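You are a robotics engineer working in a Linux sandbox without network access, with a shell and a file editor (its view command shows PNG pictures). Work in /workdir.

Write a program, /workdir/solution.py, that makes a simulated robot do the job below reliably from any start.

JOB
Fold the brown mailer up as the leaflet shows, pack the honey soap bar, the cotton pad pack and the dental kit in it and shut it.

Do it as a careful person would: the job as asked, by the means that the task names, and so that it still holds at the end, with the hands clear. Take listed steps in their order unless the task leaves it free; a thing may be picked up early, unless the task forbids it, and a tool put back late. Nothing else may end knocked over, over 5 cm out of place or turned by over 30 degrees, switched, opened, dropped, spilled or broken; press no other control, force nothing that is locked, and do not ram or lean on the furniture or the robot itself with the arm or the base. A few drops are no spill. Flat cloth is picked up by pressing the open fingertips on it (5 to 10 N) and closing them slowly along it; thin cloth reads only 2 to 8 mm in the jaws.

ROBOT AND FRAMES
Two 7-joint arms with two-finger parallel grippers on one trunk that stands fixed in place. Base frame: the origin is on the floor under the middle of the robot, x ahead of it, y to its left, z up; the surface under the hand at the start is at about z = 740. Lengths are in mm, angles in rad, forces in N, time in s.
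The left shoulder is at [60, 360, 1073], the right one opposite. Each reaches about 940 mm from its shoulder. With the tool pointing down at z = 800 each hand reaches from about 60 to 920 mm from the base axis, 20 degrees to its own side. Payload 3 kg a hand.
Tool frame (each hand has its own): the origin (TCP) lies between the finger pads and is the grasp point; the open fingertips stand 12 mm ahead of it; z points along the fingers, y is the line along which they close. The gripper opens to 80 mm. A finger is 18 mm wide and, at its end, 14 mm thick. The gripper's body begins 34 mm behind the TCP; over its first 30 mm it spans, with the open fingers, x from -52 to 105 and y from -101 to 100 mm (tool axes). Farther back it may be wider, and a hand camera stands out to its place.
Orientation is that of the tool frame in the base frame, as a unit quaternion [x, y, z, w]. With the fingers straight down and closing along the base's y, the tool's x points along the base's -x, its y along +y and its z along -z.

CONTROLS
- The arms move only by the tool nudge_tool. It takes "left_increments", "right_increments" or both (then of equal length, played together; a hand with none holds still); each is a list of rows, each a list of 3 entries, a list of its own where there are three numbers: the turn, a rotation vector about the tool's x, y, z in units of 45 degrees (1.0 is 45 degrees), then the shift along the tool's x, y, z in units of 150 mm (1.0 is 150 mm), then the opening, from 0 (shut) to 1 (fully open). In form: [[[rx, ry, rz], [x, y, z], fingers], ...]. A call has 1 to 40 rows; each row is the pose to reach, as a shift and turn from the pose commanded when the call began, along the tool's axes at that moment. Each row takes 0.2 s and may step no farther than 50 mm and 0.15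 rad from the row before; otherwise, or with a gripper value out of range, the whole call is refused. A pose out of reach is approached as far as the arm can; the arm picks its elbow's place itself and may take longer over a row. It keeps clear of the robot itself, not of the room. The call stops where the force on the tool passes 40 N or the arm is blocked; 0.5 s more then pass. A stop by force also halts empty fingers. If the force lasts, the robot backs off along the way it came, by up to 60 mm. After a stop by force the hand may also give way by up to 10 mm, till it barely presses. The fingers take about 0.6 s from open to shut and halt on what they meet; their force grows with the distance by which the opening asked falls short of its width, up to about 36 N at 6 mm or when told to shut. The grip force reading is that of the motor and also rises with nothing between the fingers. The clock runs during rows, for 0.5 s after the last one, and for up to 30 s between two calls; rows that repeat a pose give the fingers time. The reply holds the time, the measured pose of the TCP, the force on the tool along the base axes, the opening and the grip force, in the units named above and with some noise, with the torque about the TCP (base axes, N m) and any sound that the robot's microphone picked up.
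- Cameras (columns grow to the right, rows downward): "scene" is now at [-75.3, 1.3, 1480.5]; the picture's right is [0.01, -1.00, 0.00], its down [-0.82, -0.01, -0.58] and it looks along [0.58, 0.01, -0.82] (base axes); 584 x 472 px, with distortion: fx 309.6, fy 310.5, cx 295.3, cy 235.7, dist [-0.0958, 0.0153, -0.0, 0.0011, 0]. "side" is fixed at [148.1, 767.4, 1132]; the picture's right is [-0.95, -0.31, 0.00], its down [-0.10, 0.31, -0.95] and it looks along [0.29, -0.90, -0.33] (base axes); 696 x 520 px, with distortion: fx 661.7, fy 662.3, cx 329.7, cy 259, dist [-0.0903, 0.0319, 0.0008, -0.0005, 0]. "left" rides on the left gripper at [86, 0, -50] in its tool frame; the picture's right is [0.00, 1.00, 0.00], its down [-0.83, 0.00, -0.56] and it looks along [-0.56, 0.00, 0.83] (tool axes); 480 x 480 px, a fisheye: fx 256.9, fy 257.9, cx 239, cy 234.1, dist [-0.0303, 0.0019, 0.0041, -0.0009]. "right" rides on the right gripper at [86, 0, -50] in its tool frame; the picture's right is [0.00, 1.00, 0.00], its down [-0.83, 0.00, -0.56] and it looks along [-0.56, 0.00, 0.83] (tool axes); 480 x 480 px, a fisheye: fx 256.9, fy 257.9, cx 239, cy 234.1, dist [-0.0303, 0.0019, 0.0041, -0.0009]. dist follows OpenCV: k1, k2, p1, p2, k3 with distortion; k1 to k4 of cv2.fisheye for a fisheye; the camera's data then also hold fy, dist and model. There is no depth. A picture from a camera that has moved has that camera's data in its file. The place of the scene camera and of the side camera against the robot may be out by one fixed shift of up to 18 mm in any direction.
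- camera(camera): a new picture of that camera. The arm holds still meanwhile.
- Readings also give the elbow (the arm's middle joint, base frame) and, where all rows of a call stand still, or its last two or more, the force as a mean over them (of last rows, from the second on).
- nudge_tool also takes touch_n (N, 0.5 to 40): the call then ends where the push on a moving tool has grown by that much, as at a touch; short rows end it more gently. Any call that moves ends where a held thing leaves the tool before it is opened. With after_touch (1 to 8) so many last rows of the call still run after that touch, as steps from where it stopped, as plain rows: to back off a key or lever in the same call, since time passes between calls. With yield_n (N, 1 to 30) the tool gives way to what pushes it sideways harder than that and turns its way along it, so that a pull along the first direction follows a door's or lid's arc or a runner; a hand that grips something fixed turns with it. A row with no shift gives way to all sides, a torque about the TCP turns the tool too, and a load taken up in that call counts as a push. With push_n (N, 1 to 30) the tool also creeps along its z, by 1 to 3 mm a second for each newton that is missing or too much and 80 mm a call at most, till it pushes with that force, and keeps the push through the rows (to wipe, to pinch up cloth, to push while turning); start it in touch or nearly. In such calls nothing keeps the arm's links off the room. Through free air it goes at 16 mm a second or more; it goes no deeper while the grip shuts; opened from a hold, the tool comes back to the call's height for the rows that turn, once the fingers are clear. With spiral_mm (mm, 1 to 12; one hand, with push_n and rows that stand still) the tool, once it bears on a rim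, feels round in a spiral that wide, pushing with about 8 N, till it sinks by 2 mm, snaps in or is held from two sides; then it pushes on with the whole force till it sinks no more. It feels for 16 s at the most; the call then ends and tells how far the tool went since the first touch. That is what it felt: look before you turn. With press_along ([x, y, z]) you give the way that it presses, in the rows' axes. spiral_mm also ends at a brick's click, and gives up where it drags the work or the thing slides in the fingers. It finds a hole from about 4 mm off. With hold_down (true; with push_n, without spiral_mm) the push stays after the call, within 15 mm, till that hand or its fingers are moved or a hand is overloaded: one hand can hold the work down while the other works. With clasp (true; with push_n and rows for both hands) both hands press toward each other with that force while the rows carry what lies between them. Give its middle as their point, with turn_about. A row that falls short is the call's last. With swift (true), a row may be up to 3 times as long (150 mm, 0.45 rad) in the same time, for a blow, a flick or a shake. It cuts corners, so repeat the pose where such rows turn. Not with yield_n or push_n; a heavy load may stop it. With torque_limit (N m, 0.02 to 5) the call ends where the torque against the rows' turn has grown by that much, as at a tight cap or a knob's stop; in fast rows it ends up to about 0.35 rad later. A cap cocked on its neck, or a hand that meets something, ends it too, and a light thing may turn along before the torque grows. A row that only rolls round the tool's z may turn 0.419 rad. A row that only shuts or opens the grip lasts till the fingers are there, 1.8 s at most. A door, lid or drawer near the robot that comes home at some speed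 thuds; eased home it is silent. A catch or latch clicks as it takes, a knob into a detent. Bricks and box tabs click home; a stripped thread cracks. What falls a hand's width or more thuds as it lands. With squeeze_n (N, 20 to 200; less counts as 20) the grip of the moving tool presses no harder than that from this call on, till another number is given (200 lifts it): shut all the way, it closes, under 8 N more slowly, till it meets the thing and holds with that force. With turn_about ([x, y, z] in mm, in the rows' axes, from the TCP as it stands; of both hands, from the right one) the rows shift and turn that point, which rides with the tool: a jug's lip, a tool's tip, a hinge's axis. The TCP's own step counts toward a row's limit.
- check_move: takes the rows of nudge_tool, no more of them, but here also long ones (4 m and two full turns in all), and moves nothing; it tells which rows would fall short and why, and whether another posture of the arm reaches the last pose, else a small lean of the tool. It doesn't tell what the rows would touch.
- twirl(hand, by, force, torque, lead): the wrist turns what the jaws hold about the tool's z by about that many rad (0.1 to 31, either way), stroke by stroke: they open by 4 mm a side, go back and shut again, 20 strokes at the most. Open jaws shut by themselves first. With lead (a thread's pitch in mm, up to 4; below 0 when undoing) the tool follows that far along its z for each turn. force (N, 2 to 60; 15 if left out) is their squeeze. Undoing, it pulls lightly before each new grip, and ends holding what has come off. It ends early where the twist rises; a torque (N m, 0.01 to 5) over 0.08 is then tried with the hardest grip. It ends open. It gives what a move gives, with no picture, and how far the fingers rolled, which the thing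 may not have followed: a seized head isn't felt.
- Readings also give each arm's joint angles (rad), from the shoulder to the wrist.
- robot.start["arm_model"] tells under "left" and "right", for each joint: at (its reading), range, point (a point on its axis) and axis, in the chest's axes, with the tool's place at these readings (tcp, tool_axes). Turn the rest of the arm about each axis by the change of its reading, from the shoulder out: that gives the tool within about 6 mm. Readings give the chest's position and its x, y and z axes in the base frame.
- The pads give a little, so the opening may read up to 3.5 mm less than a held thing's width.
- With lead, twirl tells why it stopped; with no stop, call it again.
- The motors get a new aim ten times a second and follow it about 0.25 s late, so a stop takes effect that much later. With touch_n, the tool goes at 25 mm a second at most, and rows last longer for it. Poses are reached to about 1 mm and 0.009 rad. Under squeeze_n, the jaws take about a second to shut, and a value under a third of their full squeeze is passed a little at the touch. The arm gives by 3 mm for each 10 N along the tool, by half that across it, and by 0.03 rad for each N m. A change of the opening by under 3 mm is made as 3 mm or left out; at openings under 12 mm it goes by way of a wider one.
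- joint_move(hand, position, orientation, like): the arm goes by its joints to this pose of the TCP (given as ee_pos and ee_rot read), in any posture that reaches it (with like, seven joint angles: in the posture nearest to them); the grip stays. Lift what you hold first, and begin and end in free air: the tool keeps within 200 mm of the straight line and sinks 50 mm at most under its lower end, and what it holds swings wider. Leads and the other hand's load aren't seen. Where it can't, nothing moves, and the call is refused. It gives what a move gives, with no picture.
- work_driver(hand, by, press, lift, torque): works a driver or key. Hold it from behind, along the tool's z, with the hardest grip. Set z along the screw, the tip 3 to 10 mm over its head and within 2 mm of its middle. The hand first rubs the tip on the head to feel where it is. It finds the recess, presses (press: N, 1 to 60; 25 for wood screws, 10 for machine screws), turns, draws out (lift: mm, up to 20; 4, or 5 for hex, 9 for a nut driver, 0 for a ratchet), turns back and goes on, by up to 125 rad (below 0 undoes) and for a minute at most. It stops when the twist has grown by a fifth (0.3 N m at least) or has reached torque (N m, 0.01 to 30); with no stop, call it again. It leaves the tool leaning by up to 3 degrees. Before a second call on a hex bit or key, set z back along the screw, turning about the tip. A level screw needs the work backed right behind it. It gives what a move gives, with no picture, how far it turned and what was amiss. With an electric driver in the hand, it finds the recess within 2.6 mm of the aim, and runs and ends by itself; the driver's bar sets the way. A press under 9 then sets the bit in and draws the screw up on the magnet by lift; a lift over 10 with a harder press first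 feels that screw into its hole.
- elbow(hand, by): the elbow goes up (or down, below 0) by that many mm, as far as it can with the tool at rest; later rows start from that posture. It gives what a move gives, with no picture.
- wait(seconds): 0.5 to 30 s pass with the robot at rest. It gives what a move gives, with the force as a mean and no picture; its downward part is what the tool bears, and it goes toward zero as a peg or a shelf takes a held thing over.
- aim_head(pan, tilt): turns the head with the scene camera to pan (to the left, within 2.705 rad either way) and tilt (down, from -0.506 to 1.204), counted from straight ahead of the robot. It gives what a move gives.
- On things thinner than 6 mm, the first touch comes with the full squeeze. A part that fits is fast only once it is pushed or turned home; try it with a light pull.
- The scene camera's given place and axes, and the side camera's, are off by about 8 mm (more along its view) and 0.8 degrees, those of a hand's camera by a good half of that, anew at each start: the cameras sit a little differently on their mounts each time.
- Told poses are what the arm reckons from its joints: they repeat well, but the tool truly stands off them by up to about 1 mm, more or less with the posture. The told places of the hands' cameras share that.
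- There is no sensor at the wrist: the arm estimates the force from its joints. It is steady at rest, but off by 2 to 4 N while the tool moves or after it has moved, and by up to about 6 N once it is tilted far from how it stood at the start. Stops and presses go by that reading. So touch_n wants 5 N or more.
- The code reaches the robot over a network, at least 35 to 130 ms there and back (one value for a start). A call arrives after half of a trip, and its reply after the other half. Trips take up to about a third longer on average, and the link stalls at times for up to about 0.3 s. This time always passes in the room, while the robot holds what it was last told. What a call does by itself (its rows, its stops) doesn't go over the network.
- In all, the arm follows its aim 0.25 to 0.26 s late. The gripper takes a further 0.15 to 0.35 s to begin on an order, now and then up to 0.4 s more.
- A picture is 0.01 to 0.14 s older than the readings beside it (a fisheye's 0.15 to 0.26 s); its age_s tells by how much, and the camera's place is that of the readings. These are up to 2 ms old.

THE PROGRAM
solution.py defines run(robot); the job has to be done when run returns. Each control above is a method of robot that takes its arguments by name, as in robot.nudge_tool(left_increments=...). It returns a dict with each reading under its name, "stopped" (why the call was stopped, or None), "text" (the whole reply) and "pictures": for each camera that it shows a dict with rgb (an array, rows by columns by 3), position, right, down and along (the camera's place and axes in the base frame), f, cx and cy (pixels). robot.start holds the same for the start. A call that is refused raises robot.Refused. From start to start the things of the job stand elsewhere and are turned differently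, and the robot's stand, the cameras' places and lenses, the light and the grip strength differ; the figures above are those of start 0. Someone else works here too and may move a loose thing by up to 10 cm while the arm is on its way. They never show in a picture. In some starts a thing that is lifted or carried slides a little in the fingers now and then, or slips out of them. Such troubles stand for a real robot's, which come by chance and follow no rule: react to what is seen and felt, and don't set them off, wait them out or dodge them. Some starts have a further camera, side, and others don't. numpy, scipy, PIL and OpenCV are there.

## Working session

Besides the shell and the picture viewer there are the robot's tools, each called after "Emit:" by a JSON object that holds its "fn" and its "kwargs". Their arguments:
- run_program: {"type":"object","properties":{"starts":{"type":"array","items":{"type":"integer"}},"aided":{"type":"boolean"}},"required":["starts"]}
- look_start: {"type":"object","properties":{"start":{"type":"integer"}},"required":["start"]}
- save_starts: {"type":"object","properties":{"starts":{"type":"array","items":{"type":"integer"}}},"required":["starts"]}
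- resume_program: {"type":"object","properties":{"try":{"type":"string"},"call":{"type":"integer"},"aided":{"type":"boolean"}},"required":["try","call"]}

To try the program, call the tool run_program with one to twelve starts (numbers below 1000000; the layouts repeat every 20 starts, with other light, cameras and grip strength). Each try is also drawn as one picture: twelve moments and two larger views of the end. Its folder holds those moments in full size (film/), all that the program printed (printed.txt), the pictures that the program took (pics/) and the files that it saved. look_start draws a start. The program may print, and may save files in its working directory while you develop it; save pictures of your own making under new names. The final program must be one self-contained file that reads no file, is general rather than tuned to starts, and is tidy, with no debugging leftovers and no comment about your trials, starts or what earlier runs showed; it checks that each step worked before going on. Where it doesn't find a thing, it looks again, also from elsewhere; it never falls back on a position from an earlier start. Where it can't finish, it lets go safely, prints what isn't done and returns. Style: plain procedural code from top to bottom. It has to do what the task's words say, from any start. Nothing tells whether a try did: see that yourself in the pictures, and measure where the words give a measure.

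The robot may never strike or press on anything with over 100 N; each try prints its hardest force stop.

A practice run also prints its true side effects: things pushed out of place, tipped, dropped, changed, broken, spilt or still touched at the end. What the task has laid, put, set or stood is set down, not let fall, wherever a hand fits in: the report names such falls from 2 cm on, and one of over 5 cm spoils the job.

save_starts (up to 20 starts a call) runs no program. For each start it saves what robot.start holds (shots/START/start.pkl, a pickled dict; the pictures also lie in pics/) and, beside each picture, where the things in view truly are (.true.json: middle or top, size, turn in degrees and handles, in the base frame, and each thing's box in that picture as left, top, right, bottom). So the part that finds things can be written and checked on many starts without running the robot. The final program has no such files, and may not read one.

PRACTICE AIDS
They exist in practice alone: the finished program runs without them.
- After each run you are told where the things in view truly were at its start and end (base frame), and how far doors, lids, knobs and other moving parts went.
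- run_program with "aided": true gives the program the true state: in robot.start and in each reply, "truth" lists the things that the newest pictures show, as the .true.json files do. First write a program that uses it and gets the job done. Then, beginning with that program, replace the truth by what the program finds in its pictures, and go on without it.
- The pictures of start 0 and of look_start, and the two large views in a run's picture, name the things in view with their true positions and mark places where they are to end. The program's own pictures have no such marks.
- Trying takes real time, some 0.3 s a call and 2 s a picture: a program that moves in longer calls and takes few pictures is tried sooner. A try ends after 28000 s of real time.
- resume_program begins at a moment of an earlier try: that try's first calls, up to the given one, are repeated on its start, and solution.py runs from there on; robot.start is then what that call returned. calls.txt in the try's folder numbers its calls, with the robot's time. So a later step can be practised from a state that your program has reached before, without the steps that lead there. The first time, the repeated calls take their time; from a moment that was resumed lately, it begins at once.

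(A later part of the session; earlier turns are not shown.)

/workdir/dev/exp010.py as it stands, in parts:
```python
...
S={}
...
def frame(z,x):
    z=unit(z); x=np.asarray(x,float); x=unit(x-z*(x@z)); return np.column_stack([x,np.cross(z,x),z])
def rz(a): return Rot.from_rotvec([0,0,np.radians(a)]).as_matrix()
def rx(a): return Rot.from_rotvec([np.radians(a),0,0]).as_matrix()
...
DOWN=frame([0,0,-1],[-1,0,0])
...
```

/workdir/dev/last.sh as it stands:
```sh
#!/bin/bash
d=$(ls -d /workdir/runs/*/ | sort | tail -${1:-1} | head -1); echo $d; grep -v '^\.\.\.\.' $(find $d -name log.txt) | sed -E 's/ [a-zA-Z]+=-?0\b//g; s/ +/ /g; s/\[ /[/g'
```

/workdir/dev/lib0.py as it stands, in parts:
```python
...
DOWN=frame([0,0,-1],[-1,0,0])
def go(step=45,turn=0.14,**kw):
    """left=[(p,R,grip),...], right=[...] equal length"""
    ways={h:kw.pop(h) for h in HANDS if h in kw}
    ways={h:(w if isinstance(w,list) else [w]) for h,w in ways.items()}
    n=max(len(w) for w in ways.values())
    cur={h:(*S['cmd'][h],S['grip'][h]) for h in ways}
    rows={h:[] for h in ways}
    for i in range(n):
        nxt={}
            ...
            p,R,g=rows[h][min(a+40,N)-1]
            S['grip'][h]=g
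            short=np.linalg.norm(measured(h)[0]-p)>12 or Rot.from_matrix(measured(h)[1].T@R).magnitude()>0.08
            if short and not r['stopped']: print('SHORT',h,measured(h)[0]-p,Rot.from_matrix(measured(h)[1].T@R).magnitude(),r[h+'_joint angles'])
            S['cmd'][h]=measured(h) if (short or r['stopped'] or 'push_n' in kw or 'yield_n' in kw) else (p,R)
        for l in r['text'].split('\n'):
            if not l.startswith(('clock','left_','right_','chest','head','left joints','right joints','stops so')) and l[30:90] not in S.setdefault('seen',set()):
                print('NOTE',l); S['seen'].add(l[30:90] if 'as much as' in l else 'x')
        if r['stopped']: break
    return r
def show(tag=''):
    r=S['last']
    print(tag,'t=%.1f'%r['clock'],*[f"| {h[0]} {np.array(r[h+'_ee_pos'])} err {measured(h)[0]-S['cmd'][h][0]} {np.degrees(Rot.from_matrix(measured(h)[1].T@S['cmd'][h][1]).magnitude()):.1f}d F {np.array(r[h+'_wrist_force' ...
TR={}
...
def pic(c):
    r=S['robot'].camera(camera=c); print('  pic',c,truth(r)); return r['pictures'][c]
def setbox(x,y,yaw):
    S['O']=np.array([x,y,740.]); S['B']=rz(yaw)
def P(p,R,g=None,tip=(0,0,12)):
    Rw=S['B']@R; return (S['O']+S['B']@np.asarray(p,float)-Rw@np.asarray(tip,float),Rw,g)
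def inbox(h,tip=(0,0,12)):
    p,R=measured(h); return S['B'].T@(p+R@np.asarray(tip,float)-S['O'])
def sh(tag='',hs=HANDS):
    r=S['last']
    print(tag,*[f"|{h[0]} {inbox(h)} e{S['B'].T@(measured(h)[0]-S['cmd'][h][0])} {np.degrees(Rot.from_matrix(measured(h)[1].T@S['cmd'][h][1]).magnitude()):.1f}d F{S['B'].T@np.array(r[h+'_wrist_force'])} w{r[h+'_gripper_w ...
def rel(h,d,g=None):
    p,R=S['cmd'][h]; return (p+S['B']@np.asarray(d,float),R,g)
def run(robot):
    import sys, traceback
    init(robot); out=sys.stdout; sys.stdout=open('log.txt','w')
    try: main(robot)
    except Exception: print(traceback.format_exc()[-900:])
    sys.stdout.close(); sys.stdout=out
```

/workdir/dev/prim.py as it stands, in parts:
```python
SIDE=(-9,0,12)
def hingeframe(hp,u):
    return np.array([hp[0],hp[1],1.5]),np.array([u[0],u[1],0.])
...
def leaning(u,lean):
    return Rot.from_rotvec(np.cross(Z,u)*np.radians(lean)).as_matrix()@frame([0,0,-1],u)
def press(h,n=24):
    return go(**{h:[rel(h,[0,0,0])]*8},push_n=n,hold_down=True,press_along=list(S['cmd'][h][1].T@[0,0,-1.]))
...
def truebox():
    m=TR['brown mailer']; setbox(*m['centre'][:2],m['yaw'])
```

```bash
cd /workdir && python3 - <<'E'
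s=open('dev/lib0.py').read()
s=s.replace("def go(step=45,turn=0.14,**kw):","class Stop(Exception): pass\ndef go(step=45,turn=0.14,soft=False,**kw):")
s=s.replace("        if r['stopped']: break\n    return r","        if r['stopped']:\n            if not soft and not ('touch_n' in kw and 'as much as' in r['text']): raise Stop(r['stopped'])\n            break\n        if short and not soft and 'push_n' not in kw: raise Stop('short')\n    return r")
s=s.replace("print(traceback.format_exc()[-900:])","print(traceback.format_exc()[-700:]); sh('end')")
open('dev/lib0.py','w').write(s)
E
cat > dev/mk.sh <<'E'
#!/bin/bash
# usage: dev/mk.sh < main.py
cat > /workdir/dev/main_exp.py
cat /workdir/dev/lib0.py /workdir/dev/prim.py /workdir/dev/main_exp.py > /workdir/solution.py
python3 -m py_compile /workdir/solution.py
E
chmod +x dev/mk.sh
dev/mk.sh <<'E'
def main(robot):
    setbox(530,-153,-162); F=np.array([0,-1.,0]); L=['left']; R=['right']
    go(right=[P([0,28,150],leaning(-F,28),70),P([0,28,12],leaning(-F,28),70)],left=[P([30,-145,150],leaning(F,0),0),P([30,-140,15],leaning(F,0),0)])
    press('right',28); pic('left')
    h='left'; H,u=hingeframe((30,-57.5),F); R0=leaning(u,0)
    go(left=P(H+u*73+Z*3,R0,0,tip=SIDE),step=10)
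    go(left=rel(h,[0,0,-9]),touch_n=5,step=0.7); z0=inbox(h)[2]; sh('table',L)
    go(left=P(H+u*73+Z*3,R0,0,tip=SIDE))
    def at(a,rr,dz):
        c,s=np.cos(np.radians(a)),np.sin(np.radians(a))
        return P(H+rr*(u*c+Z*s)+(z0-1.5+dz)*(Z*c-u*s),R0,tip=SIDE)
    for pre,dz,st in ((3,0.4,1.5),(5,0.4,1.5),(7,0.4,1.5),(5,-0.3,1.5),(5,0.4,4),(5,1.2,1.5)):
        print('--',pre,dz,st)
        go(left=at(0,70,dz),step=6); go(left=[at(0,65-pre,dz)]*3,step=3); sh('pre',L)
        for a in (4,8,12):
            go(left=at(a,65-pre,dz),step=st); sh(f'a{a}',L)
        go(left=[at(4,65-pre,dz),at(4,72,dz)],step=5); sh('off',L)
E
```

```text
(no output)
```

Emit:
{"fn": "run_program", "kwargs": {"starts": [9], "aided": true}}

```text
start 9: the program ran to its end; ended at 55 s after 42 calls; force stops 0; side effects: welcome box is still touched; picture: runs/013_start9/film.png
truly, at the start (base frame, mm): brown mailer middle [530.0, -153.0, 741.0], turned -162.0 degrees; honey soap bar middle [510.0, 265.0, 753.0], turned 152.0 degrees; brown mailer inside top [531.0, -157.0, 743.0], turned -162.0 degrees; cotton pad pack middle [459.0, 199.0, 752.0], turned 145.0 degrees; dental kit middle [414.0, 141.0, 752.0], turned 140.0 degrees; brown mailer back wall middle [558.0, -239.0, 741.0], turned to -0.0 degrees (shut 90.0, open 0.0); brown mailer right outer wall middle [405.0, -194.0, 741.0], turned to -0.0 degrees (shut 90.0, open 0.0); brown mailer right back ear middle [443.0, -275.0, 741.0], turned to 0.0 degrees (shut 90.0, open 0.0); brown mailer right wall top middle [371.0, -205.0, 741.0], turned to 0.0 degrees (shut 90.0, open 0.0); brown mailer front wall middle [502.0, -68.0, 741.0], turned to 0.0 degrees (shut 90.0, open 0.0); brown mailer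 right front ear middle [388.0, -106.0, 741.0], turned to -0.0 degrees (shut 90.0, open 0.0); brown mailer right inner wall middle [338.0, -216.0, 741.0], turned to 0.0 degrees (shut 90.0, open 0.0); brown mailer right lid wing middle [480.0, -357.0, 741.0], turned to 0.0 degrees (shut 90.0, open 0.0); brown mailer lid middle [585.0, -323.0, 741.0], turned to -0.0 degrees (shut 90.0, open 0.0); welcome goods tray middle [464.0, 206.0, 744.0], turned 142.0 degrees; brown mailer left back ear middle [672.0, -200.0, 741.0], turned to 0.0 degrees (shut 90.0, open 0.0)
truly, at the end (base frame, mm): brown mailer middle [532.0, -156.0, 741.0], turned -161.0 degrees; honey soap bar middle [510.0, 265.0, 753.0], turned 152.0 degrees; brown mailer inside top [534.0, -159.0, 743.0], turned -161.0 degrees; cotton pad pack middle [459.0, 199.0, 752.0], turned 145.0 degrees; dental kit middle [414.0, 141.0, 752.0], turned 140.0 degrees; brown mailer back wall middle [561.0, -241.0, 742.0], turned to 0.0 degrees (shut 90.0, open 0.0); brown mailer front wall middle [504.0, -71.0, 742.0], turned to 0.9 degrees (shut 90.0, open 0.0); brown mailer right front ear middle [390.0, -110.0, 742.0], turned to 0.0 degrees (shut 90.0, open 0.0); brown mailer left back ear middle [675.0, -201.0, 742.0], turned to 0.0 degrees (shut 90.0, open 0.0); brown mailer right back ear middle [446.0, -278.0, 742.0], turned to 0.0 degrees (shut 90.0, open 0.0); brown mailer left outer wall middle [656.0, -114.0, 742.0], turned to 0.0 degrees (shut 90.0, open 0.0); brown mailer right outer wall middle [408.0, -197.0, 742.0], turned to 0.0 degrees (shut 90.0, open 0.0); brown mailer lid middle [589.0, -325.0, 742.0], turned to -0.0 degrees (shut 90.0, open 0.0); brown mailer left front ear middle [618.0,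 -33.0, 742.0], turned to 0.0 degrees (shut 90.0, open 0.0); brown mailer left wall top middle [690.0, -103.0, 742.0], turned to -0.0 degrees (shut 90.0, open 0.0); brown mailer right wall top middle [374.0, -209.0, 742.0], turned to -0.0 degrees (shut 90.0, open 0.0)
truly, parts that move: brown mailer back wall turns from 90 (shut) to 0 (open) degrees: -0 at the start, -0 to -0 on the way, 0 at the end; brown mailer right outer wall turns from 90 (shut) to 0 (open) degrees: -0 at the start, -0 to 0.1 on the way, 0 at the end; brown mailer right back ear turns from 90 (shut) to 0 (open) degrees: 0 at the start, 0 to 0 on the way, 0 at the end; brown mailer right wall top turns from 90 (shut) to 0 (open) degrees: 0 at the start, 0 to 0 on the way, -0 at the end; brown mailer front wall turns from 90 (shut) to 0 (open) degrees: 0 at the start, 0 to 3.2 on the way, 0.9 at the end; brown mailer right front ear turns from 90 (shut) to 0 (open) degrees: -0 at the start, -0 to -0 on the way, 0 at the end; brown mailer right inner wall turns from 90 (shut) to 0 (open) degrees: 0 at the start, 0 to 0 on the way, 0 at the end; brown mailer right lid wing turns from 90 (shut) to 0 (open) degrees: 0 at the start, 0 to 0 on the way, 0 at the end
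```

```bash
cd /workdir && dev/last.sh
```

```text
/workdir/runs/013_start9/
 pic left M[530, -153, 741] y-162 t0
NOTE stopped in row 9 (left hand): the force on the tool changed by as much as was asked; the commanded pose now lies on the row's line, as far along as the tool got
table |l [29.7 -140.2 0.5] e[0. 0. 0.] 0.0d F[-1.4 -2.8 1.2] w0 M[530, -153, 741] y-162 t0
-- 3 0.4 1.5
pre |l [30.1 -130.2 0.4] e[0.1 -1.7 -0.5] 0.2d F[-1.1 -7.6 2.3] w0 M[531, -154, 741] y-162 t0
a4 |l [30.2 -130.2 3. ] e[0.2 -1.7 -2.2] 0.3d F[-1.6 -5.9 -1.6] w0 F=2 M[531, -154, 741] y-162 t0
a8 |l [30.7 -127.6 8.9] e[0.8 0.3 -0.6] 0.2d F[-0.7 -1.6 -0.6] w0 F=1 M[531, -154, 741] y-162 t0
a12 |l [30. -127. 13.8] e[0. 0.3 -0. ] 0.2d F[-1.7 -2.4 -1.1] w0 F=1 M[531, -154, 741] y-162 t0
off |l [29.7 -138.3 5.8] e[-0.3 0. -0.1] 0.2d F[-0.6 -0.5 0.6] w0 F=1 M[531, -154, 741] y-162 t0
-- 5 0.4 1.5
pre |l [30.1 -129. 0.5] e[0.1 -2.4 -0.4] 0.4d F[-1.4 -9. 2.2] w0 M[531, -155, 741] y-162 t0
a4 |l [29.9 -128.6 3.6] e[-0.1 -2.1 -1.5] 0.5d F[-2.8 -7.3 -1.7] w0 F=3 M[531, -155, 741] y-162 t0
a8 |l [30.2 -125.7 9.2] e[0.2 0.3 -0.1] 0.1d F[-1.2 -1.4 -0.4] w0 F=1 M[531, -155, 741] y-162 t0
a12 |l [29.7 -124.6 13.1] e[-0.2 0.7 -0.3] 0.2d F[0.7 -1.8 -0.3] w0 F=1 M[531, -155, 741] y-162 t0
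off |l [30.1 -138.4 5.8] e[0.1 -0. -0.1] 0.2d F[-0.6 -1. -0.3] w0 F=1 M[531, -155, 741] y-162 t0
-- 7 0.4 1.5
pre |l [29.6 -127.9 0.4] e[-0.4 -3.3 -0.5] 0.5d F[-1.7 -12.2 3.4] w0 M[532, -156, 741] y-161 t0
a4 |l [29.9 -127.7 2.9] e[-0.1 -3.2 -2. ] 0.6d F[-1.6 -9.8 -0.7] w0 F=2 M[532, -156, 741] y-161 t0
a8 |l [30.6 -123.4 8.9] e[0.7 0.6 -0.1] 0.1d F[-0.7 -1.3 0.1] w0 F=1 M[532, -156, 741] y-161 t0
a12 |l [29.8 -123.1 12.6] e[-0.2 0.3 -0.4] 0.2d F[-1.7 -0.5 0.9] w0 F=1 M[532, -156, 741] y-161 t0
off |l [30.4 -138. 5.6] e[0.5 0.4 -0.3] 0.2d F[-0.5 0.1 -0.3] w0 F=1 M[532, -156, 741] y-161 t0
-- 5 -0.3 1.5
pre |l [30.5 -127.8 0.5] e[0.5 -1.3 0.3] 0.2d F[-0.6 -7.9 3.4] w0 F=1 M[532, -156, 741] y-161 t0
a4 |l [30.6 -127.6 2.6] e[0.6 -1.1 -1.8] 0.4d F[-0.8 -4.9 -2. ] w0 F=3 M[532, -156, 741] y-161 t0
a8 |l [30.7 -125.4 8.2] e[0.7 0.7 -0.4] 0.2d F[-0.2 -2. -0.2] w0 F=1 M[532, -156, 741] y-161 t0
a12 |l [30.3 -125. 12.3] e[0.4 0.5 -0.4] 0.2d F[-0.4 -0.7 -1. ] w0 F=1 M[532, -156, 741] y-161 t0
off |l [30.3 -137.9 4.8] e[0.4 0.5 -0.4] 0.2d F[-0.5 0.3 -0.3] w0 F=1 M[532, -156, 741] y-161 t0
-- 5 0.4 4
pre |l [30.9 -127.5 0.5] e[0.9 -1. -0.4] 0.3d F[-0.5 -8.8 2.1] w0 M[532, -156, 741] y-161 t0
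a4 |l [30.9 -127.7 3.2] e[0.9 -1.3 -1.9] 0.3d F[-0.8 -6.3 -1. ] w0 F=3 M[532, -156, 741] y-161 t0
a8 |l [30.4 -126.1 9.2] e[0.4 -0.1 -0.1] 0.2d F[0.5 -0.8 1.2] w0 F=1 M[532, -156, 741] y-161 t0
a12 |l [30.5 -125.1 13.6] e[0.5 0.3 0.2] 0.2d F[0.1 -0.1 0.6] w0 F=1 M[532, -156, 741] y-161 t0
off |l [30.1 -138.4 5.9] e[0.1 -0. -0. ] 0.2d F[0. -0.3 0. ] w0 F=1 M[532, -156, 741] y-161 t0
-- 5 1.2 1.5
pre |l [30.4 -127.9 1.1] e[0.4 -1.3 -0.6] 0.3d F[-0.7 -5.7 -0.5] w0 F=1 M[532, -156, 741] y-161 t0
a4 |l [30.3 -127.6 4.5] e[0.3 -1.2 -1.4] 0.4d F[-1.9 -6.8 -2.1] w0 F=2 M[532, -156, 741] y-161 t0
a8 |l [30.4 -125.4 9.4] e[0.4 0.4 -0.6] 0.2d F[-0.8 -2.4 -1. ] w0 F=1 M[532, -156, 741] y-161 t0
a12 |l [30.6 -124.9 13.7] e[0.6 0.3 -0.5] 0.2d F[0.7 -2.8 -0.9] w0 F=1 M[532, -156, 741] y-161 t0
off |l [30.1 -138.3 6.5] e[0.1 0. -0.2] 0.2d F[-0.6 -0.3 -0.5] w0 F=1 M[532, -156, 741] y-161 t0
```

```bash
cd /workdir
dev/mk.sh <<'E'
def main(robot):
    setbox(530,-153,-162); F=np.array([0,-1.,0]); L=['left']; R=['right']
    h='left'; R0=frame([0,0,-1],[1,0,0]); IN=(0,-47,12)
    X=40; Yi=-122.5-4+87
    go(left=[P([X,Yi,150],rx(2)@R0,80,IN),P([X,Yi,10],rx(2)@R0,80,IN)]); pic('left')
    go(left=rel(h,[0,0,-12]),touch_n=5,step=0.7); sh('touch',L); print(inbox(h,IN),inbox(h,(0,40,12)))
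    go(left=rel(h,[0,0,-8]),step=2); sh('press',L); print(inbox(h,IN),inbox(h,(0,40,12)))
    def info(t): sh(t,L); print('    in',inbox(h,(0,-S['last']['left_gripper_width']/2,12)),'out',inbox(h,(0,S['last']['left_gripper_width']/2,12)),'w',S['last']['left_gripper_width'],'g',S['last']['left_grip_force'],S['last']['left_torque'])
    go(left=[rel(h,[0,0,0],72)]*4); info('close')
    p,Rw,_=*S['cmd'][h],0
    piv=S['B'].T@(p+Rw@np.array([0,-50,12.])-S['O'])
    for a in (2,4,6,9,12,16,20,25,30):
        go(left=P(piv,rx(2-a)@R0,72,(0,-50,12)),turn=0.03); info(f'a{a}')
    pic('side')
E
```

```text
(no output)
```

Emit:
{"fn": "run_program", "kwargs": {"starts": [9], "aided": true}}

```text
start 9: the program ran to its end; ended at 3 s after 1 calls; force stops 0; side effects: none; picture: runs/014_start9/film.png
truly, at the start (base frame, mm): brown mailer middle [530.0, -153.0, 741.0], turned -162.0 degrees; honey soap bar middle [510.0, 265.0, 753.0], turned 152.0 degrees; brown mailer inside top [531.0, -157.0, 743.0], turned -162.0 degrees; cotton pad pack middle [459.0, 199.0, 752.0], turned 145.0 degrees; dental kit middle [414.0, 141.0, 752.0], turned 140.0 degrees; brown mailer back wall middle [558.0, -239.0, 741.0], turned to -0.0 degrees (shut 90.0, open 0.0); brown mailer right outer wall middle [405.0, -194.0, 741.0], turned to -0.0 degrees (shut 90.0, open 0.0); brown mailer right back ear middle [443.0, -275.0, 741.0], turned to 0.0 degrees (shut 90.0, open 0.0); brown mailer right wall top middle [371.0, -205.0, 741.0], turned to 0.0 degrees (shut 90.0, open 0.0); brown mailer front wall middle [502.0, -68.0, 741.0], turned to 0.0 degrees (shut 90.0, open 0.0); brown mailer right front ear middle [388.0, -106.0, 741.0], turned to -0.0 degrees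 (shut 90.0, open 0.0); brown mailer right inner wall middle [338.0, -216.0, 741.0], turned to 0.0 degrees (shut 90.0, open 0.0); brown mailer right lid wing middle [480.0, -357.0, 741.0], turned to 0.0 degrees (shut 90.0, open 0.0); brown mailer lid middle [585.0, -323.0, 741.0], turned to -0.0 degrees (shut 90.0, open 0.0); welcome goods tray middle [464.0, 206.0, 744.0], turned 142.0 degrees; brown mailer left back ear middle [672.0, -200.0, 741.0], turned to 0.0 degrees (shut 90.0, open 0.0)
truly, at the end (base frame, mm): brown mailer middle [530.0, -153.0, 741.0], turned -162.0 degrees; honey soap bar middle [510.0, 265.0, 753.0], turned 152.0 degrees; brown mailer inside top [531.0, -157.0, 743.0], turned -162.0 degrees; cotton pad pack middle [459.0, 199.0, 752.0], turned 145.0 degrees; dental kit middle [414.0, 141.0, 752.0], turned 140.0 degrees; brown mailer front wall middle [502.0, -68.0, 741.0], turned to 0.0 degrees (shut 90.0, open 0.0); brown mailer right front ear middle [388.0, -106.0, 741.0], turned to -0.0 degrees (shut 90.0, open 0.0); brown mailer left front ear middle [617.0, -31.0, 741.0], turned to -0.0 degrees (shut 90.0, open 0.0); brown mailer right outer wall middle [405.0, -194.0, 741.0], turned to -0.0 degrees (shut 90.0, open 0.0); brown mailer right wall top middle [371.0, -205.0, 741.0], turned to 0.0 degrees (shut 90.0, open 0.0); brown mailer left outer wall middle [654.0, -112.0, 741.0], turned to -0.0 degrees (shut 90.0, open 0.0); brown mailer back wall middle [558.0, -239.0, 741.0], turned to -0.0 degrees (shut 90.0, open 0.0); brown mailer right inner wall middle [338.0, -216.0, 741.0], turned to 0.0 degrees (shut 90.0, open 0.0); brown mailer right back ear middle [443.0, -275.0, 741.0], turned to 0.0 degrees (shut 90.0, open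 0.0); brown mailer left wall top middle [688.0, -101.0, 741.0], turned to 0.0 degrees (shut 90.0, open 0.0); brown mailer left back ear middle [672.0, -200.0, 741.0], turned to 0.0 degrees (shut 90.0, open 0.0)
truly, parts that move: brown mailer back wall turns from 90 (shut) to 0 (open) degrees: -0 at the start, -0 to -0 on the way, -0 at the end; brown mailer right outer wall turns from 90 (shut) to 0 (open) degrees: -0 at the start, -0 to -0 on the way, -0 at the end; brown mailer right back ear turns from 90 (shut) to 0 (open) degrees: 0 at the start, 0 to 0 on the way, 0 at the end; brown mailer right wall top turns from 90 (shut) to 0 (open) degrees: 0 at the start, 0 to 0 on the way, 0 at the end; brown mailer front wall turns from 90 (shut) to 0 (open) degrees: 0 at the start, 0 to 0 on the way, 0 at the end; brown mailer right front ear turns from 90 (shut) to 0 (open) degrees: -0 at the start, -0 to -0 on the way, -0 at the end; brown mailer right inner wall turns from 90 (shut) to 0 (open) degrees: 0 at the start, 0 to 0 on the way, 0 at the end; brown mailer right lid wing turns from 90 (shut) to 0 (open) degrees: 0 at the start, 0 to 0 on the way, 0 at the end
```

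```bash
cd /workdir && dev/last.sh
```

```text
/workdir/runs/014_start9/
SHORT left [8.9 22.2 145.6] 0.0163190946012116 [0.511, 0.346, 0.283, 2.089, -0.106, 0.696, 1.161]
NOTE left hand out of reach, approached as far as the arm can: row 10 (row 10: the arm would meet the other arm; short by 25.0 mm and 0.017 rad)
Traceback (most recent call last):
 File "solution.py", line 87, in run
 try: main(robot)
 ~~~~^^^^^^^
 File "solution.py", line 122, in main
 go(left=[P([X,Yi,150],rx(2)@R0,80,IN),P([X,Yi,10],rx(2)@R0,80,IN)]); pic('left')
 ~~^^^^^^^^^^^^^^^^^^^^^^^^^^^^^^^^^^^^^^^^^^^^^^^^^^^^^^^^^^^^^^^^^
 File "solution.py", line 59, in go
 if short and not soft and 'push_n' not in kw: raise Stop('short')
 ^^^^^^^^^^^^^^^^^^^
<run_path>.Stop: short

end |l [24.8 -104.8 154. ] e[0. 0. 0.] 0.0d F[-2.3 -4.1 -1.3] w80 |r [60.1 37.2 265.1] e[0.8 1.5 0.2] 0.2d F[1.2 4. 0.3] w79 M[530, -153, 741] y-162 t0
```

```bash
cd /workdir && sed -e "s/    X=40; Yi/    go(right=(np.array([450,-480,1050.]),DOWN,80))\n    X=40; Yi/" dev/main_exp.py > /tmp/m.py && dev/mk.sh < /tmp/m.py
```

```text
(no output)
```

Emit:
{"fn": "run_program", "kwargs": {"starts": [9], "aided": true}}

```text
start 9: the program ran to its end; ended at 21 s after 16 calls; force stops 0; side effects: welcome box is still touched; picture: runs/015_start9/film.png
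truly, at the start (base frame, mm): brown mailer middle [530.0, -153.0, 741.0], turned -162.0 degrees; honey soap bar middle [510.0, 265.0, 753.0], turned 152.0 degrees; brown mailer inside top [531.0, -157.0, 743.0], turned -162.0 degrees; cotton pad pack middle [459.0, 199.0, 752.0], turned 145.0 degrees; dental kit middle [414.0, 141.0, 752.0], turned 140.0 degrees; brown mailer back wall middle [558.0, -239.0, 741.0], turned to -0.0 degrees (shut 90.0, open 0.0); brown mailer right outer wall middle [405.0, -194.0, 741.0], turned to -0.0 degrees (shut 90.0, open 0.0); brown mailer right back ear middle [443.0, -275.0, 741.0], turned to 0.0 degrees (shut 90.0, open 0.0); brown mailer right wall top middle [371.0, -205.0, 741.0], turned to 0.0 degrees (shut 90.0, open 0.0); brown mailer front wall middle [502.0, -68.0, 741.0], turned to 0.0 degrees (shut 90.0, open 0.0); brown mailer right front ear middle [388.0, -106.0, 741.0], turned to -0.0 degrees (shut 90.0, open 0.0); brown mailer right inner wall middle [338.0, -216.0, 741.0], turned to 0.0 degrees (shut 90.0, open 0.0); brown mailer right lid wing middle [480.0, -357.0, 741.0], turned to 0.0 degrees (shut 90.0, open 0.0); brown mailer lid middle [585.0, -323.0, 741.0], turned to -0.0 degrees (shut 90.0, open 0.0); welcome goods tray middle [464.0, 206.0, 744.0], turned 142.0 degrees; brown mailer left back ear middle [672.0, -200.0, 741.0], turned to 0.0 degrees (shut 90.0, open 0.0)
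truly, at the end (base frame, mm): brown mailer middle [530.0, -154.0, 741.0], turned -162.0 degrees; honey soap bar middle [510.0, 265.0, 753.0], turned 152.0 degrees; brown mailer inside top [532.0, -158.0, 743.0], turned -162.0 degrees; cotton pad pack middle [459.0, 199.0, 752.0], turned 145.0 degrees; dental kit middle [414.0, 141.0, 752.0], turned 140.0 degrees; brown mailer front wall middle [503.0, -68.0, 742.0], turned to 0.3 degrees (shut 90.0, open 0.0); brown mailer right front ear middle [388.0, -107.0, 742.0], turned to 0.0 degrees (shut 90.0, open 0.0); brown mailer right outer wall middle [406.0, -194.0, 742.0], turned to 0.0 degrees (shut 90.0, open 0.0); brown mailer right wall top middle [372.0, -205.0, 742.0], turned to -0.0 degrees (shut 90.0, open 0.0); brown mailer left front ear middle [618.0, -32.0, 742.0], turned to 0.0 degrees (shut 90.0, open 0.0); brown mailer back wall middle [558.0, -239.0, 742.0], turned to -0.0 degrees (shut 90.0, open 0.0); brown mailer right inner wall middle [338.0, -216.0, 742.0], turned to -0.0 degrees (shut 90.0, open 0.0); brown mailer right back ear middle [443.0, -275.0, 742.0], turned to 0.0 degrees (shut 90.0, open 0.0); brown mailer left outer wall middle [655.0, -113.0, 742.0], turned to 0.0 degrees (shut 90.0, open 0.0); brown mailer left wall top middle [689.0, -102.0, 742.0], turned to 0.0 degrees (shut 90.0, open 0.0); brown mailer left back ear middle [672.0, -201.0, 742.0], turned to 0.0 degrees (shut 90.0, open 0.0)
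truly, parts that move: brown mailer back wall turns from 90 (shut) to 0 (open) degrees: -0 at the start, -0 to -0 on the way, -0 at the end; brown mailer right outer wall turns from 90 (shut) to 0 (open) degrees: -0 at the start, -0 to -0 on the way, 0 at the end; brown mailer right back ear turns from 90 (shut) to 0 (open) degrees: 0 at the start, 0 to 0 on the way, 0 at the end; brown mailer right wall top turns from 90 (shut) to 0 (open) degrees: 0 at the start, 0 to 0 on the way, -0 at the end; brown mailer front wall turns from 90 (shut) to 0 (open) degrees: 0 at the start, 0 to 5.1 on the way, 0.3 at the end; brown mailer right front ear turns from 90 (shut) to 0 (open) degrees: -0 at the start, -0 to -0 on the way, 0 at the end; brown mailer right inner wall turns from 90 (shut) to 0 (open) degrees: 0 at the start, 0 to 0 on the way, -0 at the end; brown mailer right lid wing turns from 90 (shut) to 0 (open) degrees: 0 at the start, 0 to 0 on the way, 0 at the end
```

```bash
cd /workdir && dev/last.sh
```

```text
/workdir/runs/015_start9/
 pic left M[530, -153, 741] y-162 t0
NOTE stopped in row 11 (left hand): the force on the tool changed by as much as was asked; the commanded pose now lies on the row's line, as far along as the tool got
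touch |l [39.3 -86.8 2.1] e[0. 0. 0.] 0.0d F[-0. -1. 1.7] w80 M[530, -153, 741] y-162 t0
[39.3 -39.8 3.7] [39.4 -126.8 0.7]
press |l [39.3 -86.7 1.7] e[-0.1 0.1 7.6] 0.3d F[3. -8.1 19.4] w80 M[530, -153, 741] y-162 t0
[39.1 -39.8 3.1] [39.4 -126.7 0.5]
close |l [39.2 -85.5 1.7] e[-0.2 1.3 7.6] 0.2d F[1.3 -4.4 17.4] w73 M[530, -153, 742] y-162 t0
 in [39. -48.9 2.9] out [39.3 -122.1 0.5] w 73.3 g 2.8 [0.28, 0.15, 0.12]
a2 |l [39.1 -85.5 2.1] e[-0.1 1.2 6.3] 1.1d F[0.5 -6.2 14. ] w73 F=1 M[530, -153, 741] y-162 t0
 in [39. -48.8 2.8] out [39.2 -122.1 1.4] w 73.3 g 2.7 [-0.57, -0.15, 0.04]
a4 |l [39.1 -85.2 3.8] e[-0.1 1.3 6.2] 1.1d F[0.6 -5.7 11.5] w73 F=3 M[530, -153, 741] y-162 t0
 in [39.1 -48.8 3.2] out [39.2 -121.7 4.4] w 73.0 g 2.6 [-0.63, -0.17, -0.03]
a6 |l [39. -85.1 5. ] e[-0.3 1.4 5.7] 1.3d F[-0.5 -6. 10.1] w73 F=5 M[530, -153, 741] y-162 t0
 in [39. -48.6 3.3] out [39.1 -121.5 6.7] w 73.0 g 1.8 [-0.77, -0.12, 0.11]
a9 |l [38.9 -83.7 7.4] e[-0.4 2.5 5.4] 1.0d F[1. -2.6 9.9] w71 M[530, -154, 741] y-162 t0
 in [38.9 -48.2 3.6] out [38.9 -119.2 11.1] w 71.4 g 0.1 [-0.64, -0.24, 0.17]
a12 |l [38.8 -83.5 9.8] e[-0.5 2.3 5.4] 1.2d F[-0.1 -4. 10.1] w71 M[530, -154, 741] y-162 t0
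 in [38.8 -48.2 4.4] out [38.7 -118.8 15.3] w 71.4 g 0.1 [-0.95, -0.25, 0.18]
a16 |l [38.6 -83. 13.4] e[-0.7 2.1 5.5] 1.2d F[0.5 -1.5 10.6] w71 M[530, -154, 741] y-162 t0
 in [38.6 -48.2 5.5] out [38.5 -117.8 21.3] w 71.4 g 0.0 [-0.69, -0.08, 0.1]
a20 |l [38.8 -82.1 16.9] e[-0.5 2.1 5.7] 1.3d F[0.5 -1.1 10.6] w71 M[530, -154, 741] y-162 t0
 in [38.9 -48.1 6.7] out [38.7 -116.1 27.2] w 71.1 g 0.0 [-0.64, -0.06, 0.09]
a25 |l [38.7 -80.2 21.2] e[-0.6 2.5 5.9] 0.8d F[-0.7 -1.3 8.9] w71 M[530, -154, 741] y-162 t0
 in [38.7 -47.3 7.7] out [38.6 -113.1 34.7] w 71.1 g 0.0 [-0.44, -0.05, 0.01]
a30 |l [38.5 -78.3 24.6] e[-0.7 2.5 5.4] 1.0d F[-0.7 -1.1 10. ] w71 M[530, -154, 741] y-162 t0
 in [38.6 -46.8 8.6] out [38.5 -109.8 40.7] w 70.7 g 0.1 [-0.44, -0.14, -0.1]
 pic side M[530, -154, 741] y-162 t0
```

```bash
cd /workdir && dev/mk.sh <<'E'
def main(robot):
    setbox(530,-153,-162); F=np.array([0,-1.,0]); L=['left']; R=['right']
    h='left'; R0=frame([0,0,-1],[1,0,0]); IN=(0,-47,12)
    go(right=(np.array([450,-480,1050.]),DOWN,80))
    X=40; Yi=-122.5-4+87
    go(left=[P([X,Yi,150],rx(2)@R0,80,IN),P([X,Yi,10],rx(2)@R0,80,IN)]); pic('left')
    go(left=rel(h,[0,0,-12]),touch_n=5,step=0.7)
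    go(left=rel(h,[0,0,-11]),step=2); sh('press',L)
    def info(t): sh(t,L); print('    in',inbox(h,(0,-S['last']['left_gripper_width']/2,12)),'out',inbox(h,(0,S['last']['left_gripper_width']/2,12)),'w',S['last']['left_gripper_width'],'g',S['last']['left_grip_force'])
    go(left=[rel(h,[0,0,0],68)]*4); info('close')
    p,Rw,_=*S['cmd'][h],0
    piv=S['B'].T@(p+Rw@np.array([0,-48,12.])-S['O'])
    for a in (4,8,12,16,20,25,30,35):
        go(left=P(piv,rx(2-a)@R0,68,(0,-48,12)),turn=0.03); info(f'a{a}')
    pic('side')
E
```

```text
(no output)
```

Emit:
{"fn": "run_program", "kwargs": {"starts": [9], "aided": true}}

```text
start 9: the program ran to its end; ended at 11 s after 6 calls; force stops 1, the hardest at 40 N; side effects: none; picture: runs/016_start9/film.png
truly, at the start (base frame, mm): brown mailer middle [530.0, -153.0, 741.0], turned -162.0 degrees; honey soap bar middle [510.0, 265.0, 753.0], turned 152.0 degrees; brown mailer inside top [531.0, -157.0, 743.0], turned -162.0 degrees; cotton pad pack middle [459.0, 199.0, 752.0], turned 145.0 degrees; dental kit middle [414.0, 141.0, 752.0], turned 140.0 degrees; brown mailer back wall middle [558.0, -239.0, 741.0], turned to -0.0 degrees (shut 90.0, open 0.0); brown mailer right outer wall middle [405.0, -194.0, 741.0], turned to -0.0 degrees (shut 90.0, open 0.0); brown mailer right back ear middle [443.0, -275.0, 741.0], turned to 0.0 degrees (shut 90.0, open 0.0); brown mailer right wall top middle [371.0, -205.0, 741.0], turned to 0.0 degrees (shut 90.0, open 0.0); brown mailer front wall middle [502.0, -68.0, 741.0], turned to 0.0 degrees (shut 90.0, open 0.0); brown mailer right front ear middle [388.0, -106.0, 741.0], turned to -0.0 degrees (shut 90.0, open 0.0); brown mailer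 right inner wall middle [338.0, -216.0, 741.0], turned to 0.0 degrees (shut 90.0, open 0.0); brown mailer right lid wing middle [480.0, -357.0, 741.0], turned to 0.0 degrees (shut 90.0, open 0.0); brown mailer lid middle [585.0, -323.0, 741.0], turned to -0.0 degrees (shut 90.0, open 0.0); welcome goods tray middle [464.0, 206.0, 744.0], turned 142.0 degrees; brown mailer left back ear middle [672.0, -200.0, 741.0], turned to 0.0 degrees (shut 90.0, open 0.0)
truly, at the end (base frame, mm): brown mailer middle [531.0, -156.0, 742.0], turned -162.0 degrees; honey soap bar middle [510.0, 265.0, 753.0], turned 152.0 degrees; brown mailer inside top [532.0, -160.0, 743.0], turned -162.0 degrees; cotton pad pack middle [459.0, 199.0, 752.0], turned 145.0 degrees; dental kit middle [414.0, 141.0, 752.0], turned 140.0 degrees; brown mailer front wall middle [503.0, -71.0, 742.0], turned to 0.3 degrees (shut 90.0, open 0.0); brown mailer right front ear middle [389.0, -110.0, 742.0], turned to 0.0 degrees (shut 90.0, open 0.0); brown mailer right outer wall middle [407.0, -197.0, 742.0], turned to 0.0 degrees (shut 90.0, open 0.0); brown mailer right wall top middle [373.0, -208.0, 742.0], turned to 0.0 degrees (shut 90.0, open 0.0); brown mailer left front ear middle [618.0, -34.0, 742.0], turned to 0.0 degrees (shut 90.0, open 0.0); brown mailer back wall middle [559.0, -242.0, 742.0], turned to -0.0 degrees (shut 90.0, open 0.0); brown mailer right inner wall middle [339.0, -219.0, 742.0], turned to 0.0 degrees (shut 90.0, open 0.0); brown mailer left outer wall middle [656.0, -115.0, 742.0], turned to 0.0 degrees (shut 90.0, open 0.0); brown mailer right back ear middle [444.0, -278.0, 742.0], turned to 0.0 degrees (shut 90.0, open 0.0); brown mailer left wall top middle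 [690.0, -104.0, 742.0], turned to -0.0 degrees (shut 90.0, open 0.0); brown mailer left back ear middle [673.0, -203.0, 742.0], turned to 0.0 degrees (shut 90.0, open 0.0)
truly, parts that move: brown mailer back wall turns from 90 (shut) to 0 (open) degrees: -0 at the start, -0 to -0 on the way, -0 at the end; brown mailer right outer wall turns from 90 (shut) to 0 (open) degrees: -0 at the start, -0 to -0 on the way, 0 at the end; brown mailer right back ear turns from 90 (shut) to 0 (open) degrees: 0 at the start, 0 to 0 on the way, 0 at the end; brown mailer right wall top turns from 90 (shut) to 0 (open) degrees: 0 at the start, 0 to 0 on the way, 0 at the end; brown mailer front wall turns from 90 (shut) to 0 (open) degrees: 0 at the start, 0 to 0.3 on the way, 0.3 at the end; brown mailer right front ear turns from 90 (shut) to 0 (open) degrees: -0 at the start, -0 to -0 on the way, 0 at the end; brown mailer right inner wall turns from 90 (shut) to 0 (open) degrees: 0 at the start, 0 to 0 on the way, 0 at the end; brown mailer right lid wing turns from 90 (shut) to 0 (open) degrees: 0 at the start, 0 to 0 on the way, 0 at the end
```

```bash
cd /workdir && dev/last.sh
```

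```text
/workdir/runs/016_start9/
 pic left M[530, -153, 741] y-162 t0
NOTE stopped in row 11 (left hand): the force on the tool changed by as much as was asked; the commanded pose now lies on the row's line, as far along as the tool got
press |l [39.3 -86.8 1.7] e[-0.1 0.1 10.6] 0.4d F[4.4 -10.7 26.5] w80 M[530, -153, 741] y-162 t0
NOTE stopped in row 1 (left hand): the force on the tool passed its limit at 40 N (the readings are from after the stop); the commanded pose is now the measured one
Traceback (most recent call last):
 File "solution.py", line 87, in run
 try: main(robot)
 ~~~~^^^^^^^
 File "solution.py", line 127, in main
 go(left=[rel(h,[0,0,0],68)]*4); info('close')
 ~~^^^^^^^^^^^^^^^^^^^^^^^^^^^^
 File "solution.py", line 57, in go
 if not soft and not ('touch_n' in kw and 'as much as' in r['text']): raise Stop(r['stopped'])
 ^^^^^^^^^^^^^^^^^^^^^^^^
<run_path>.Stop: stopped in row 1 (left hand): the force on the tool passed its limit at 40 N (the readings are from after the stop); the commanded pose is now the measured one

end |l [39.4 -85.1 1.9] e[0. 0. 0.] 0.0d F[-0. -2. 1.3] w68 |r [177.4 286.6 298.4] e[0.2 0.3 0.4] 0.1d F[-0. 0.9 1.7] w80 M[531, -156, 742] y-162 t0
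```

```bash
cd /workdir
dev/mk.sh <<'E'
def main(robot):
    setbox(530,-153,-162); F=np.array([0,-1.,0]); L=['left']; R=['right']
    h='left'; R0=frame([0,0,-1],[1,0,0]); IN=(0,-47,12)
    go(right=(np.array([450,-480,1050.]),DOWN,80))
    X=40; Yi=-122.5-4+87; t0=0.8
    go(left=[P([X,Yi,150],rx(t0)@R0,80,IN),P([X,Yi,10],rx(t0)@R0,80,IN)]); pic('left')
    go(left=rel(h,[0,0,-12]),touch_n=5,step=0.7)
    go(left=rel(h,[0,0,-7.5]),step=2); sh('press',L)
    def info(t): sh(t,L); print('    in',inbox(h,(0,-S['last']['left_gripper_width']/2,12)),'out',inbox(h,(0,S['last']['left_gripper_width']/2,12)),'w',S['last']['left_gripper_width'],'g',S['last']['left_grip_force'])
    go(left=[rel(h,[0,3,0],68)]*4); info('close')
    p,Rw,_=*S['cmd'][h],0
    piv=S['B'].T@(p+Rw@np.array([0,-46,12.])-S['O'])
    for a in (4,8,12,16,20,25,30,35):
        go(left=P(piv,rx(t0-a)@R0,68,(0,-46,12)),turn=0.03); info(f'a{a}')
    pic('side')
E
```

```text
(no output)
```

Emit:
{"fn": "run_program", "kwargs": {"starts": [9], "aided": true}}

```text
start 9: the program ran to its end; ended at 22 s after 15 calls; force stops 0; side effects: welcome box is still touched; picture: runs/017_start9/film.png
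truly, at the start (base frame, mm): brown mailer middle [530.0, -153.0, 741.0], turned -162.0 degrees; honey soap bar middle [510.0, 265.0, 753.0], turned 152.0 degrees; brown mailer inside top [531.0, -157.0, 743.0], turned -162.0 degrees; cotton pad pack middle [459.0, 199.0, 752.0], turned 145.0 degrees; dental kit middle [414.0, 141.0, 752.0], turned 140.0 degrees; brown mailer back wall middle [558.0, -239.0, 741.0], turned to -0.0 degrees (shut 90.0, open 0.0); brown mailer right outer wall middle [405.0, -194.0, 741.0], turned to -0.0 degrees (shut 90.0, open 0.0); brown mailer right back ear middle [443.0, -275.0, 741.0], turned to 0.0 degrees (shut 90.0, open 0.0); brown mailer right wall top middle [371.0, -205.0, 741.0], turned to 0.0 degrees (shut 90.0, open 0.0); brown mailer front wall middle [502.0, -68.0, 741.0], turned to 0.0 degrees (shut 90.0, open 0.0); brown mailer right front ear middle [388.0, -106.0, 741.0], turned to -0.0 degrees (shut 90.0, open 0.0); brown mailer right inner wall middle [338.0, -216.0, 741.0], turned to 0.0 degrees (shut 90.0, open 0.0); brown mailer right lid wing middle [480.0, -357.0, 741.0], turned to 0.0 degrees (shut 90.0, open 0.0); brown mailer lid middle [585.0, -323.0, 741.0], turned to -0.0 degrees (shut 90.0, open 0.0); welcome goods tray middle [464.0, 206.0, 744.0], turned 142.0 degrees; brown mailer left back ear middle [672.0, -200.0, 741.0], turned to 0.0 degrees (shut 90.0, open 0.0)
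truly, at the end (base frame, mm): brown mailer middle [532.0, -158.0, 741.0], turned -162.0 degrees; honey soap bar middle [510.0, 265.0, 753.0], turned 152.0 degrees; brown mailer inside top [534.0, -162.0, 743.0], turned -162.0 degrees; cotton pad pack middle [459.0, 199.0, 752.0], turned 145.0 degrees; dental kit middle [414.0, 141.0, 752.0], turned 140.0 degrees; brown mailer front wall middle [504.0, -73.0, 742.0], turned to 0.2 degrees (shut 90.0, open 0.0); brown mailer right front ear middle [390.0, -111.0, 742.0], turned to 0.0 degrees (shut 90.0, open 0.0); brown mailer right outer wall middle [408.0, -199.0, 742.0], turned to 0.0 degrees (shut 90.0, open 0.0); brown mailer right wall top middle [374.0, -210.0, 742.0], turned to -0.0 degrees (shut 90.0, open 0.0); brown mailer left front ear middle [619.0, -36.0, 742.0], turned to 0.1 degrees (shut 90.0, open 0.0); brown mailer back wall middle [560.0, -244.0, 742.0], turned to 0.0 degrees (shut 90.0, open 0.0); brown mailer right inner wall middle [340.0, -221.0, 742.0], turned to -0.0 degrees (shut 90.0, open 0.0); brown mailer right back ear middle [445.0, -280.0, 742.0], turned to 0.0 degrees (shut 90.0, open 0.0); brown mailer left outer wall middle [657.0, -117.0, 742.0], turned to 0.0 degrees (shut 90.0, open 0.0); brown mailer left wall top middle [691.0, -106.0, 742.0], turned to 0.0 degrees (shut 90.0, open 0.0); brown mailer left back ear middle [674.0, -205.0, 742.0], turned to 0.0 degrees (shut 90.0, open 0.0)
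truly, parts that move: brown mailer back wall turns from 90 (shut) to 0 (open) degrees: -0 at the start, -0 to -0 on the way, 0 at the end; brown mailer right outer wall turns from 90 (shut) to 0 (open) degrees: -0 at the start, -0 to -0 on the way, 0 at the end; brown mailer right back ear turns from 90 (shut) to 0 (open) degrees: 0 at the start, 0 to 0 on the way, 0 at the end; brown mailer right wall top turns from 90 (shut) to 0 (open) degrees: 0 at the start, 0 to 0 on the way, -0 at the end; brown mailer front wall turns from 90 (shut) to 0 (open) degrees: 0 at the start, 0 to 4.1 on the way, 0.2 at the end; brown mailer right front ear turns from 90 (shut) to 0 (open) degrees: -0 at the start, -0 to -0 on the way, 0 at the end; brown mailer right inner wall turns from 90 (shut) to 0 (open) degrees: 0 at the start, 0 to 0 on the way, -0 at the end; brown mailer right lid wing turns from 90 (shut) to 0 (open) degrees: 0 at the start, 0 to 0 on the way, 0 at the end
```

```bash
cd /workdir && dev/last.sh
```

```text
/workdir/runs/017_start9/
 pic left M[530, -153, 741] y-162 t0
NOTE stopped in row 14 (left hand): the force on the tool changed by as much as was asked; the commanded pose now lies on the row's line, as far along as the tool got
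press |l [39.3 -85.6 1.8] e[-0. 0.5 6.8] 0.6d F[1.4 -6.4 15.8] w79 M[530, -153, 741] y-162 t0
close |l [39. -82.4 2. ] e[-0.3 0.8 7. ] 0.8d F[0.7 -6.6 14.4] w71 M[532, -157, 741] y-162 t0
 in [39. -47. 3.] out [38.9 -117.7 1. ] w 70.7 g 6.9
a4 |l [38.8 -82.2 4.4] e[-0.4 0.9 6.1] 1.1d F[0.2 -4.2 11.1] w69 F=4 M[532, -158, 741] y-162 t0
 in [38.8 -47.8 3.1] out [38.8 -116.5 5.7] w 68.8 g 2.0
a8 |l [38.6 -81.1 7.3] e[-0.6 1.6 5.8] 1.1d F[-0.1 -3.3 11. ] w67 M[532, -158, 741] y-162 t0
 in [38.7 -47.9 3.7] out [38.5 -114.4 10.8] w 66.9 g 0.0
a12 |l [38.8 -80.7 10.7] e[-0.4 1.6 6. ] 0.9d F[-1.8 -2.1 11. ] w67 M[532, -158, 741] y-162 t0
 in [38.8 -47.6 4.7] out [38.7 -113.8 16.7] w 67.3 g 0.1
a16 |l [38.7 -79.9 13.8] e[-0.5 1.6 6. ] 1.0d F[-0.2 -3. 12.5] w67 M[532, -158, 741] y-162 t0
 in [38.8 -47.4 5.6] out [38.6 -112.3 22. ] w 66.9 g 0.0
a20 |l [38.3 -78.8 16.9] e[-1. 1.7 6.1] 1.2d F[0.4 -1.3 13.3] w67 M[532, -158, 741] y-162 t0
 in [38.4 -47. 6.5] out [38.2 -110.6 27.3] w 66.9 g 0.1
a25 |l [38.6 -77.4 21. ] e[-0.6 1.8 6.4] 0.9d F[0.5 -1.3 11.2] w66 M[532, -158, 741] y-162 t0
 in [38.6 -46.8 7.8] out [38.6 -107.9 34.2] w 66.5 g 0.1
a30 |l [38.8 -75.4 24.5] e[-0.5 1.9 6.4] 0.9d F[1.4 -0.9 12.1] w66 M[532, -158, 741] y-162 t0
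 in [38.8 -46.3 8.8] out [38.7 -104.5 40.2] w 66.1 g 0.0
a35 |l [38.8 -73.2 28. ] e[-0.4 2. 6.5] 0.9d F[-0.8 -2.2 12.4] w66 M[532, -158, 741] y-162 t0
 in [38.7 -45.6 9.8] out [38.8 -100.9 46.1] w 66.1 g 0.0
 pic side M[532, -158, 741] y-162 t0
```

```bash
cd /workdir
dev/mk.sh <<'E'
def main(robot):
    setbox(530,-153,-162); F=np.array([0,-1.,0]); L=['left']; R=['right']
    go(right=[P([0,32,150],leaning(-F,30),70),P([0,32,12],leaning(-F,30),70)],left=[P([30,-165,150],leaning(F,0),0)])
    press('right',28); pic('left')
    h='left'
    def test(name,X,R0,g,tip,pre,zt):
        H,u=hingeframe((X,-57.5),F); truebox()
        def at(a,rr,dz=0):
            c,s=np.cos(np.radians(a)),np.sin(np.radians(a))
            return P(H+rr*(u*c+Z*s)+(zt-1.5+dz)*(Z*c-u*s),R0,g,tip=tip)
        print('--',name,pre)
        go(left=[at(0,72,25),at(0,72,5)]); go(left=at(0,72),step=3); go(left=[at(0,65-pre)]*3,step=3); print(inbox(h,tip)); sh('pre',L)
        go(left=[at(a,65-pre) for a in (3,6,9,12)],step=2); sh('a12',L)
        go(left=[at(4,65-pre),at(4,72),at(4,72,25)],step=8); sh('off',L)
    for X in (0,3,6): test('notch%d'%X,X,leaning(F,0),0,SIDE,4,0.8)
    RP=rx(4)@frame([0,0,-1],[1,0,0])
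    for pre in (2.5,4): test('pad',55,RP,56,(0,28,12),pre,1.4)
    RC=rz(55)@rx(3)@frame([0,0,-1],[1,0,0])
    for pre in (2.5,4): test('corner',35,RC,70,(9,35,12),pre,1.2)
E
```

```text
(no output)
```

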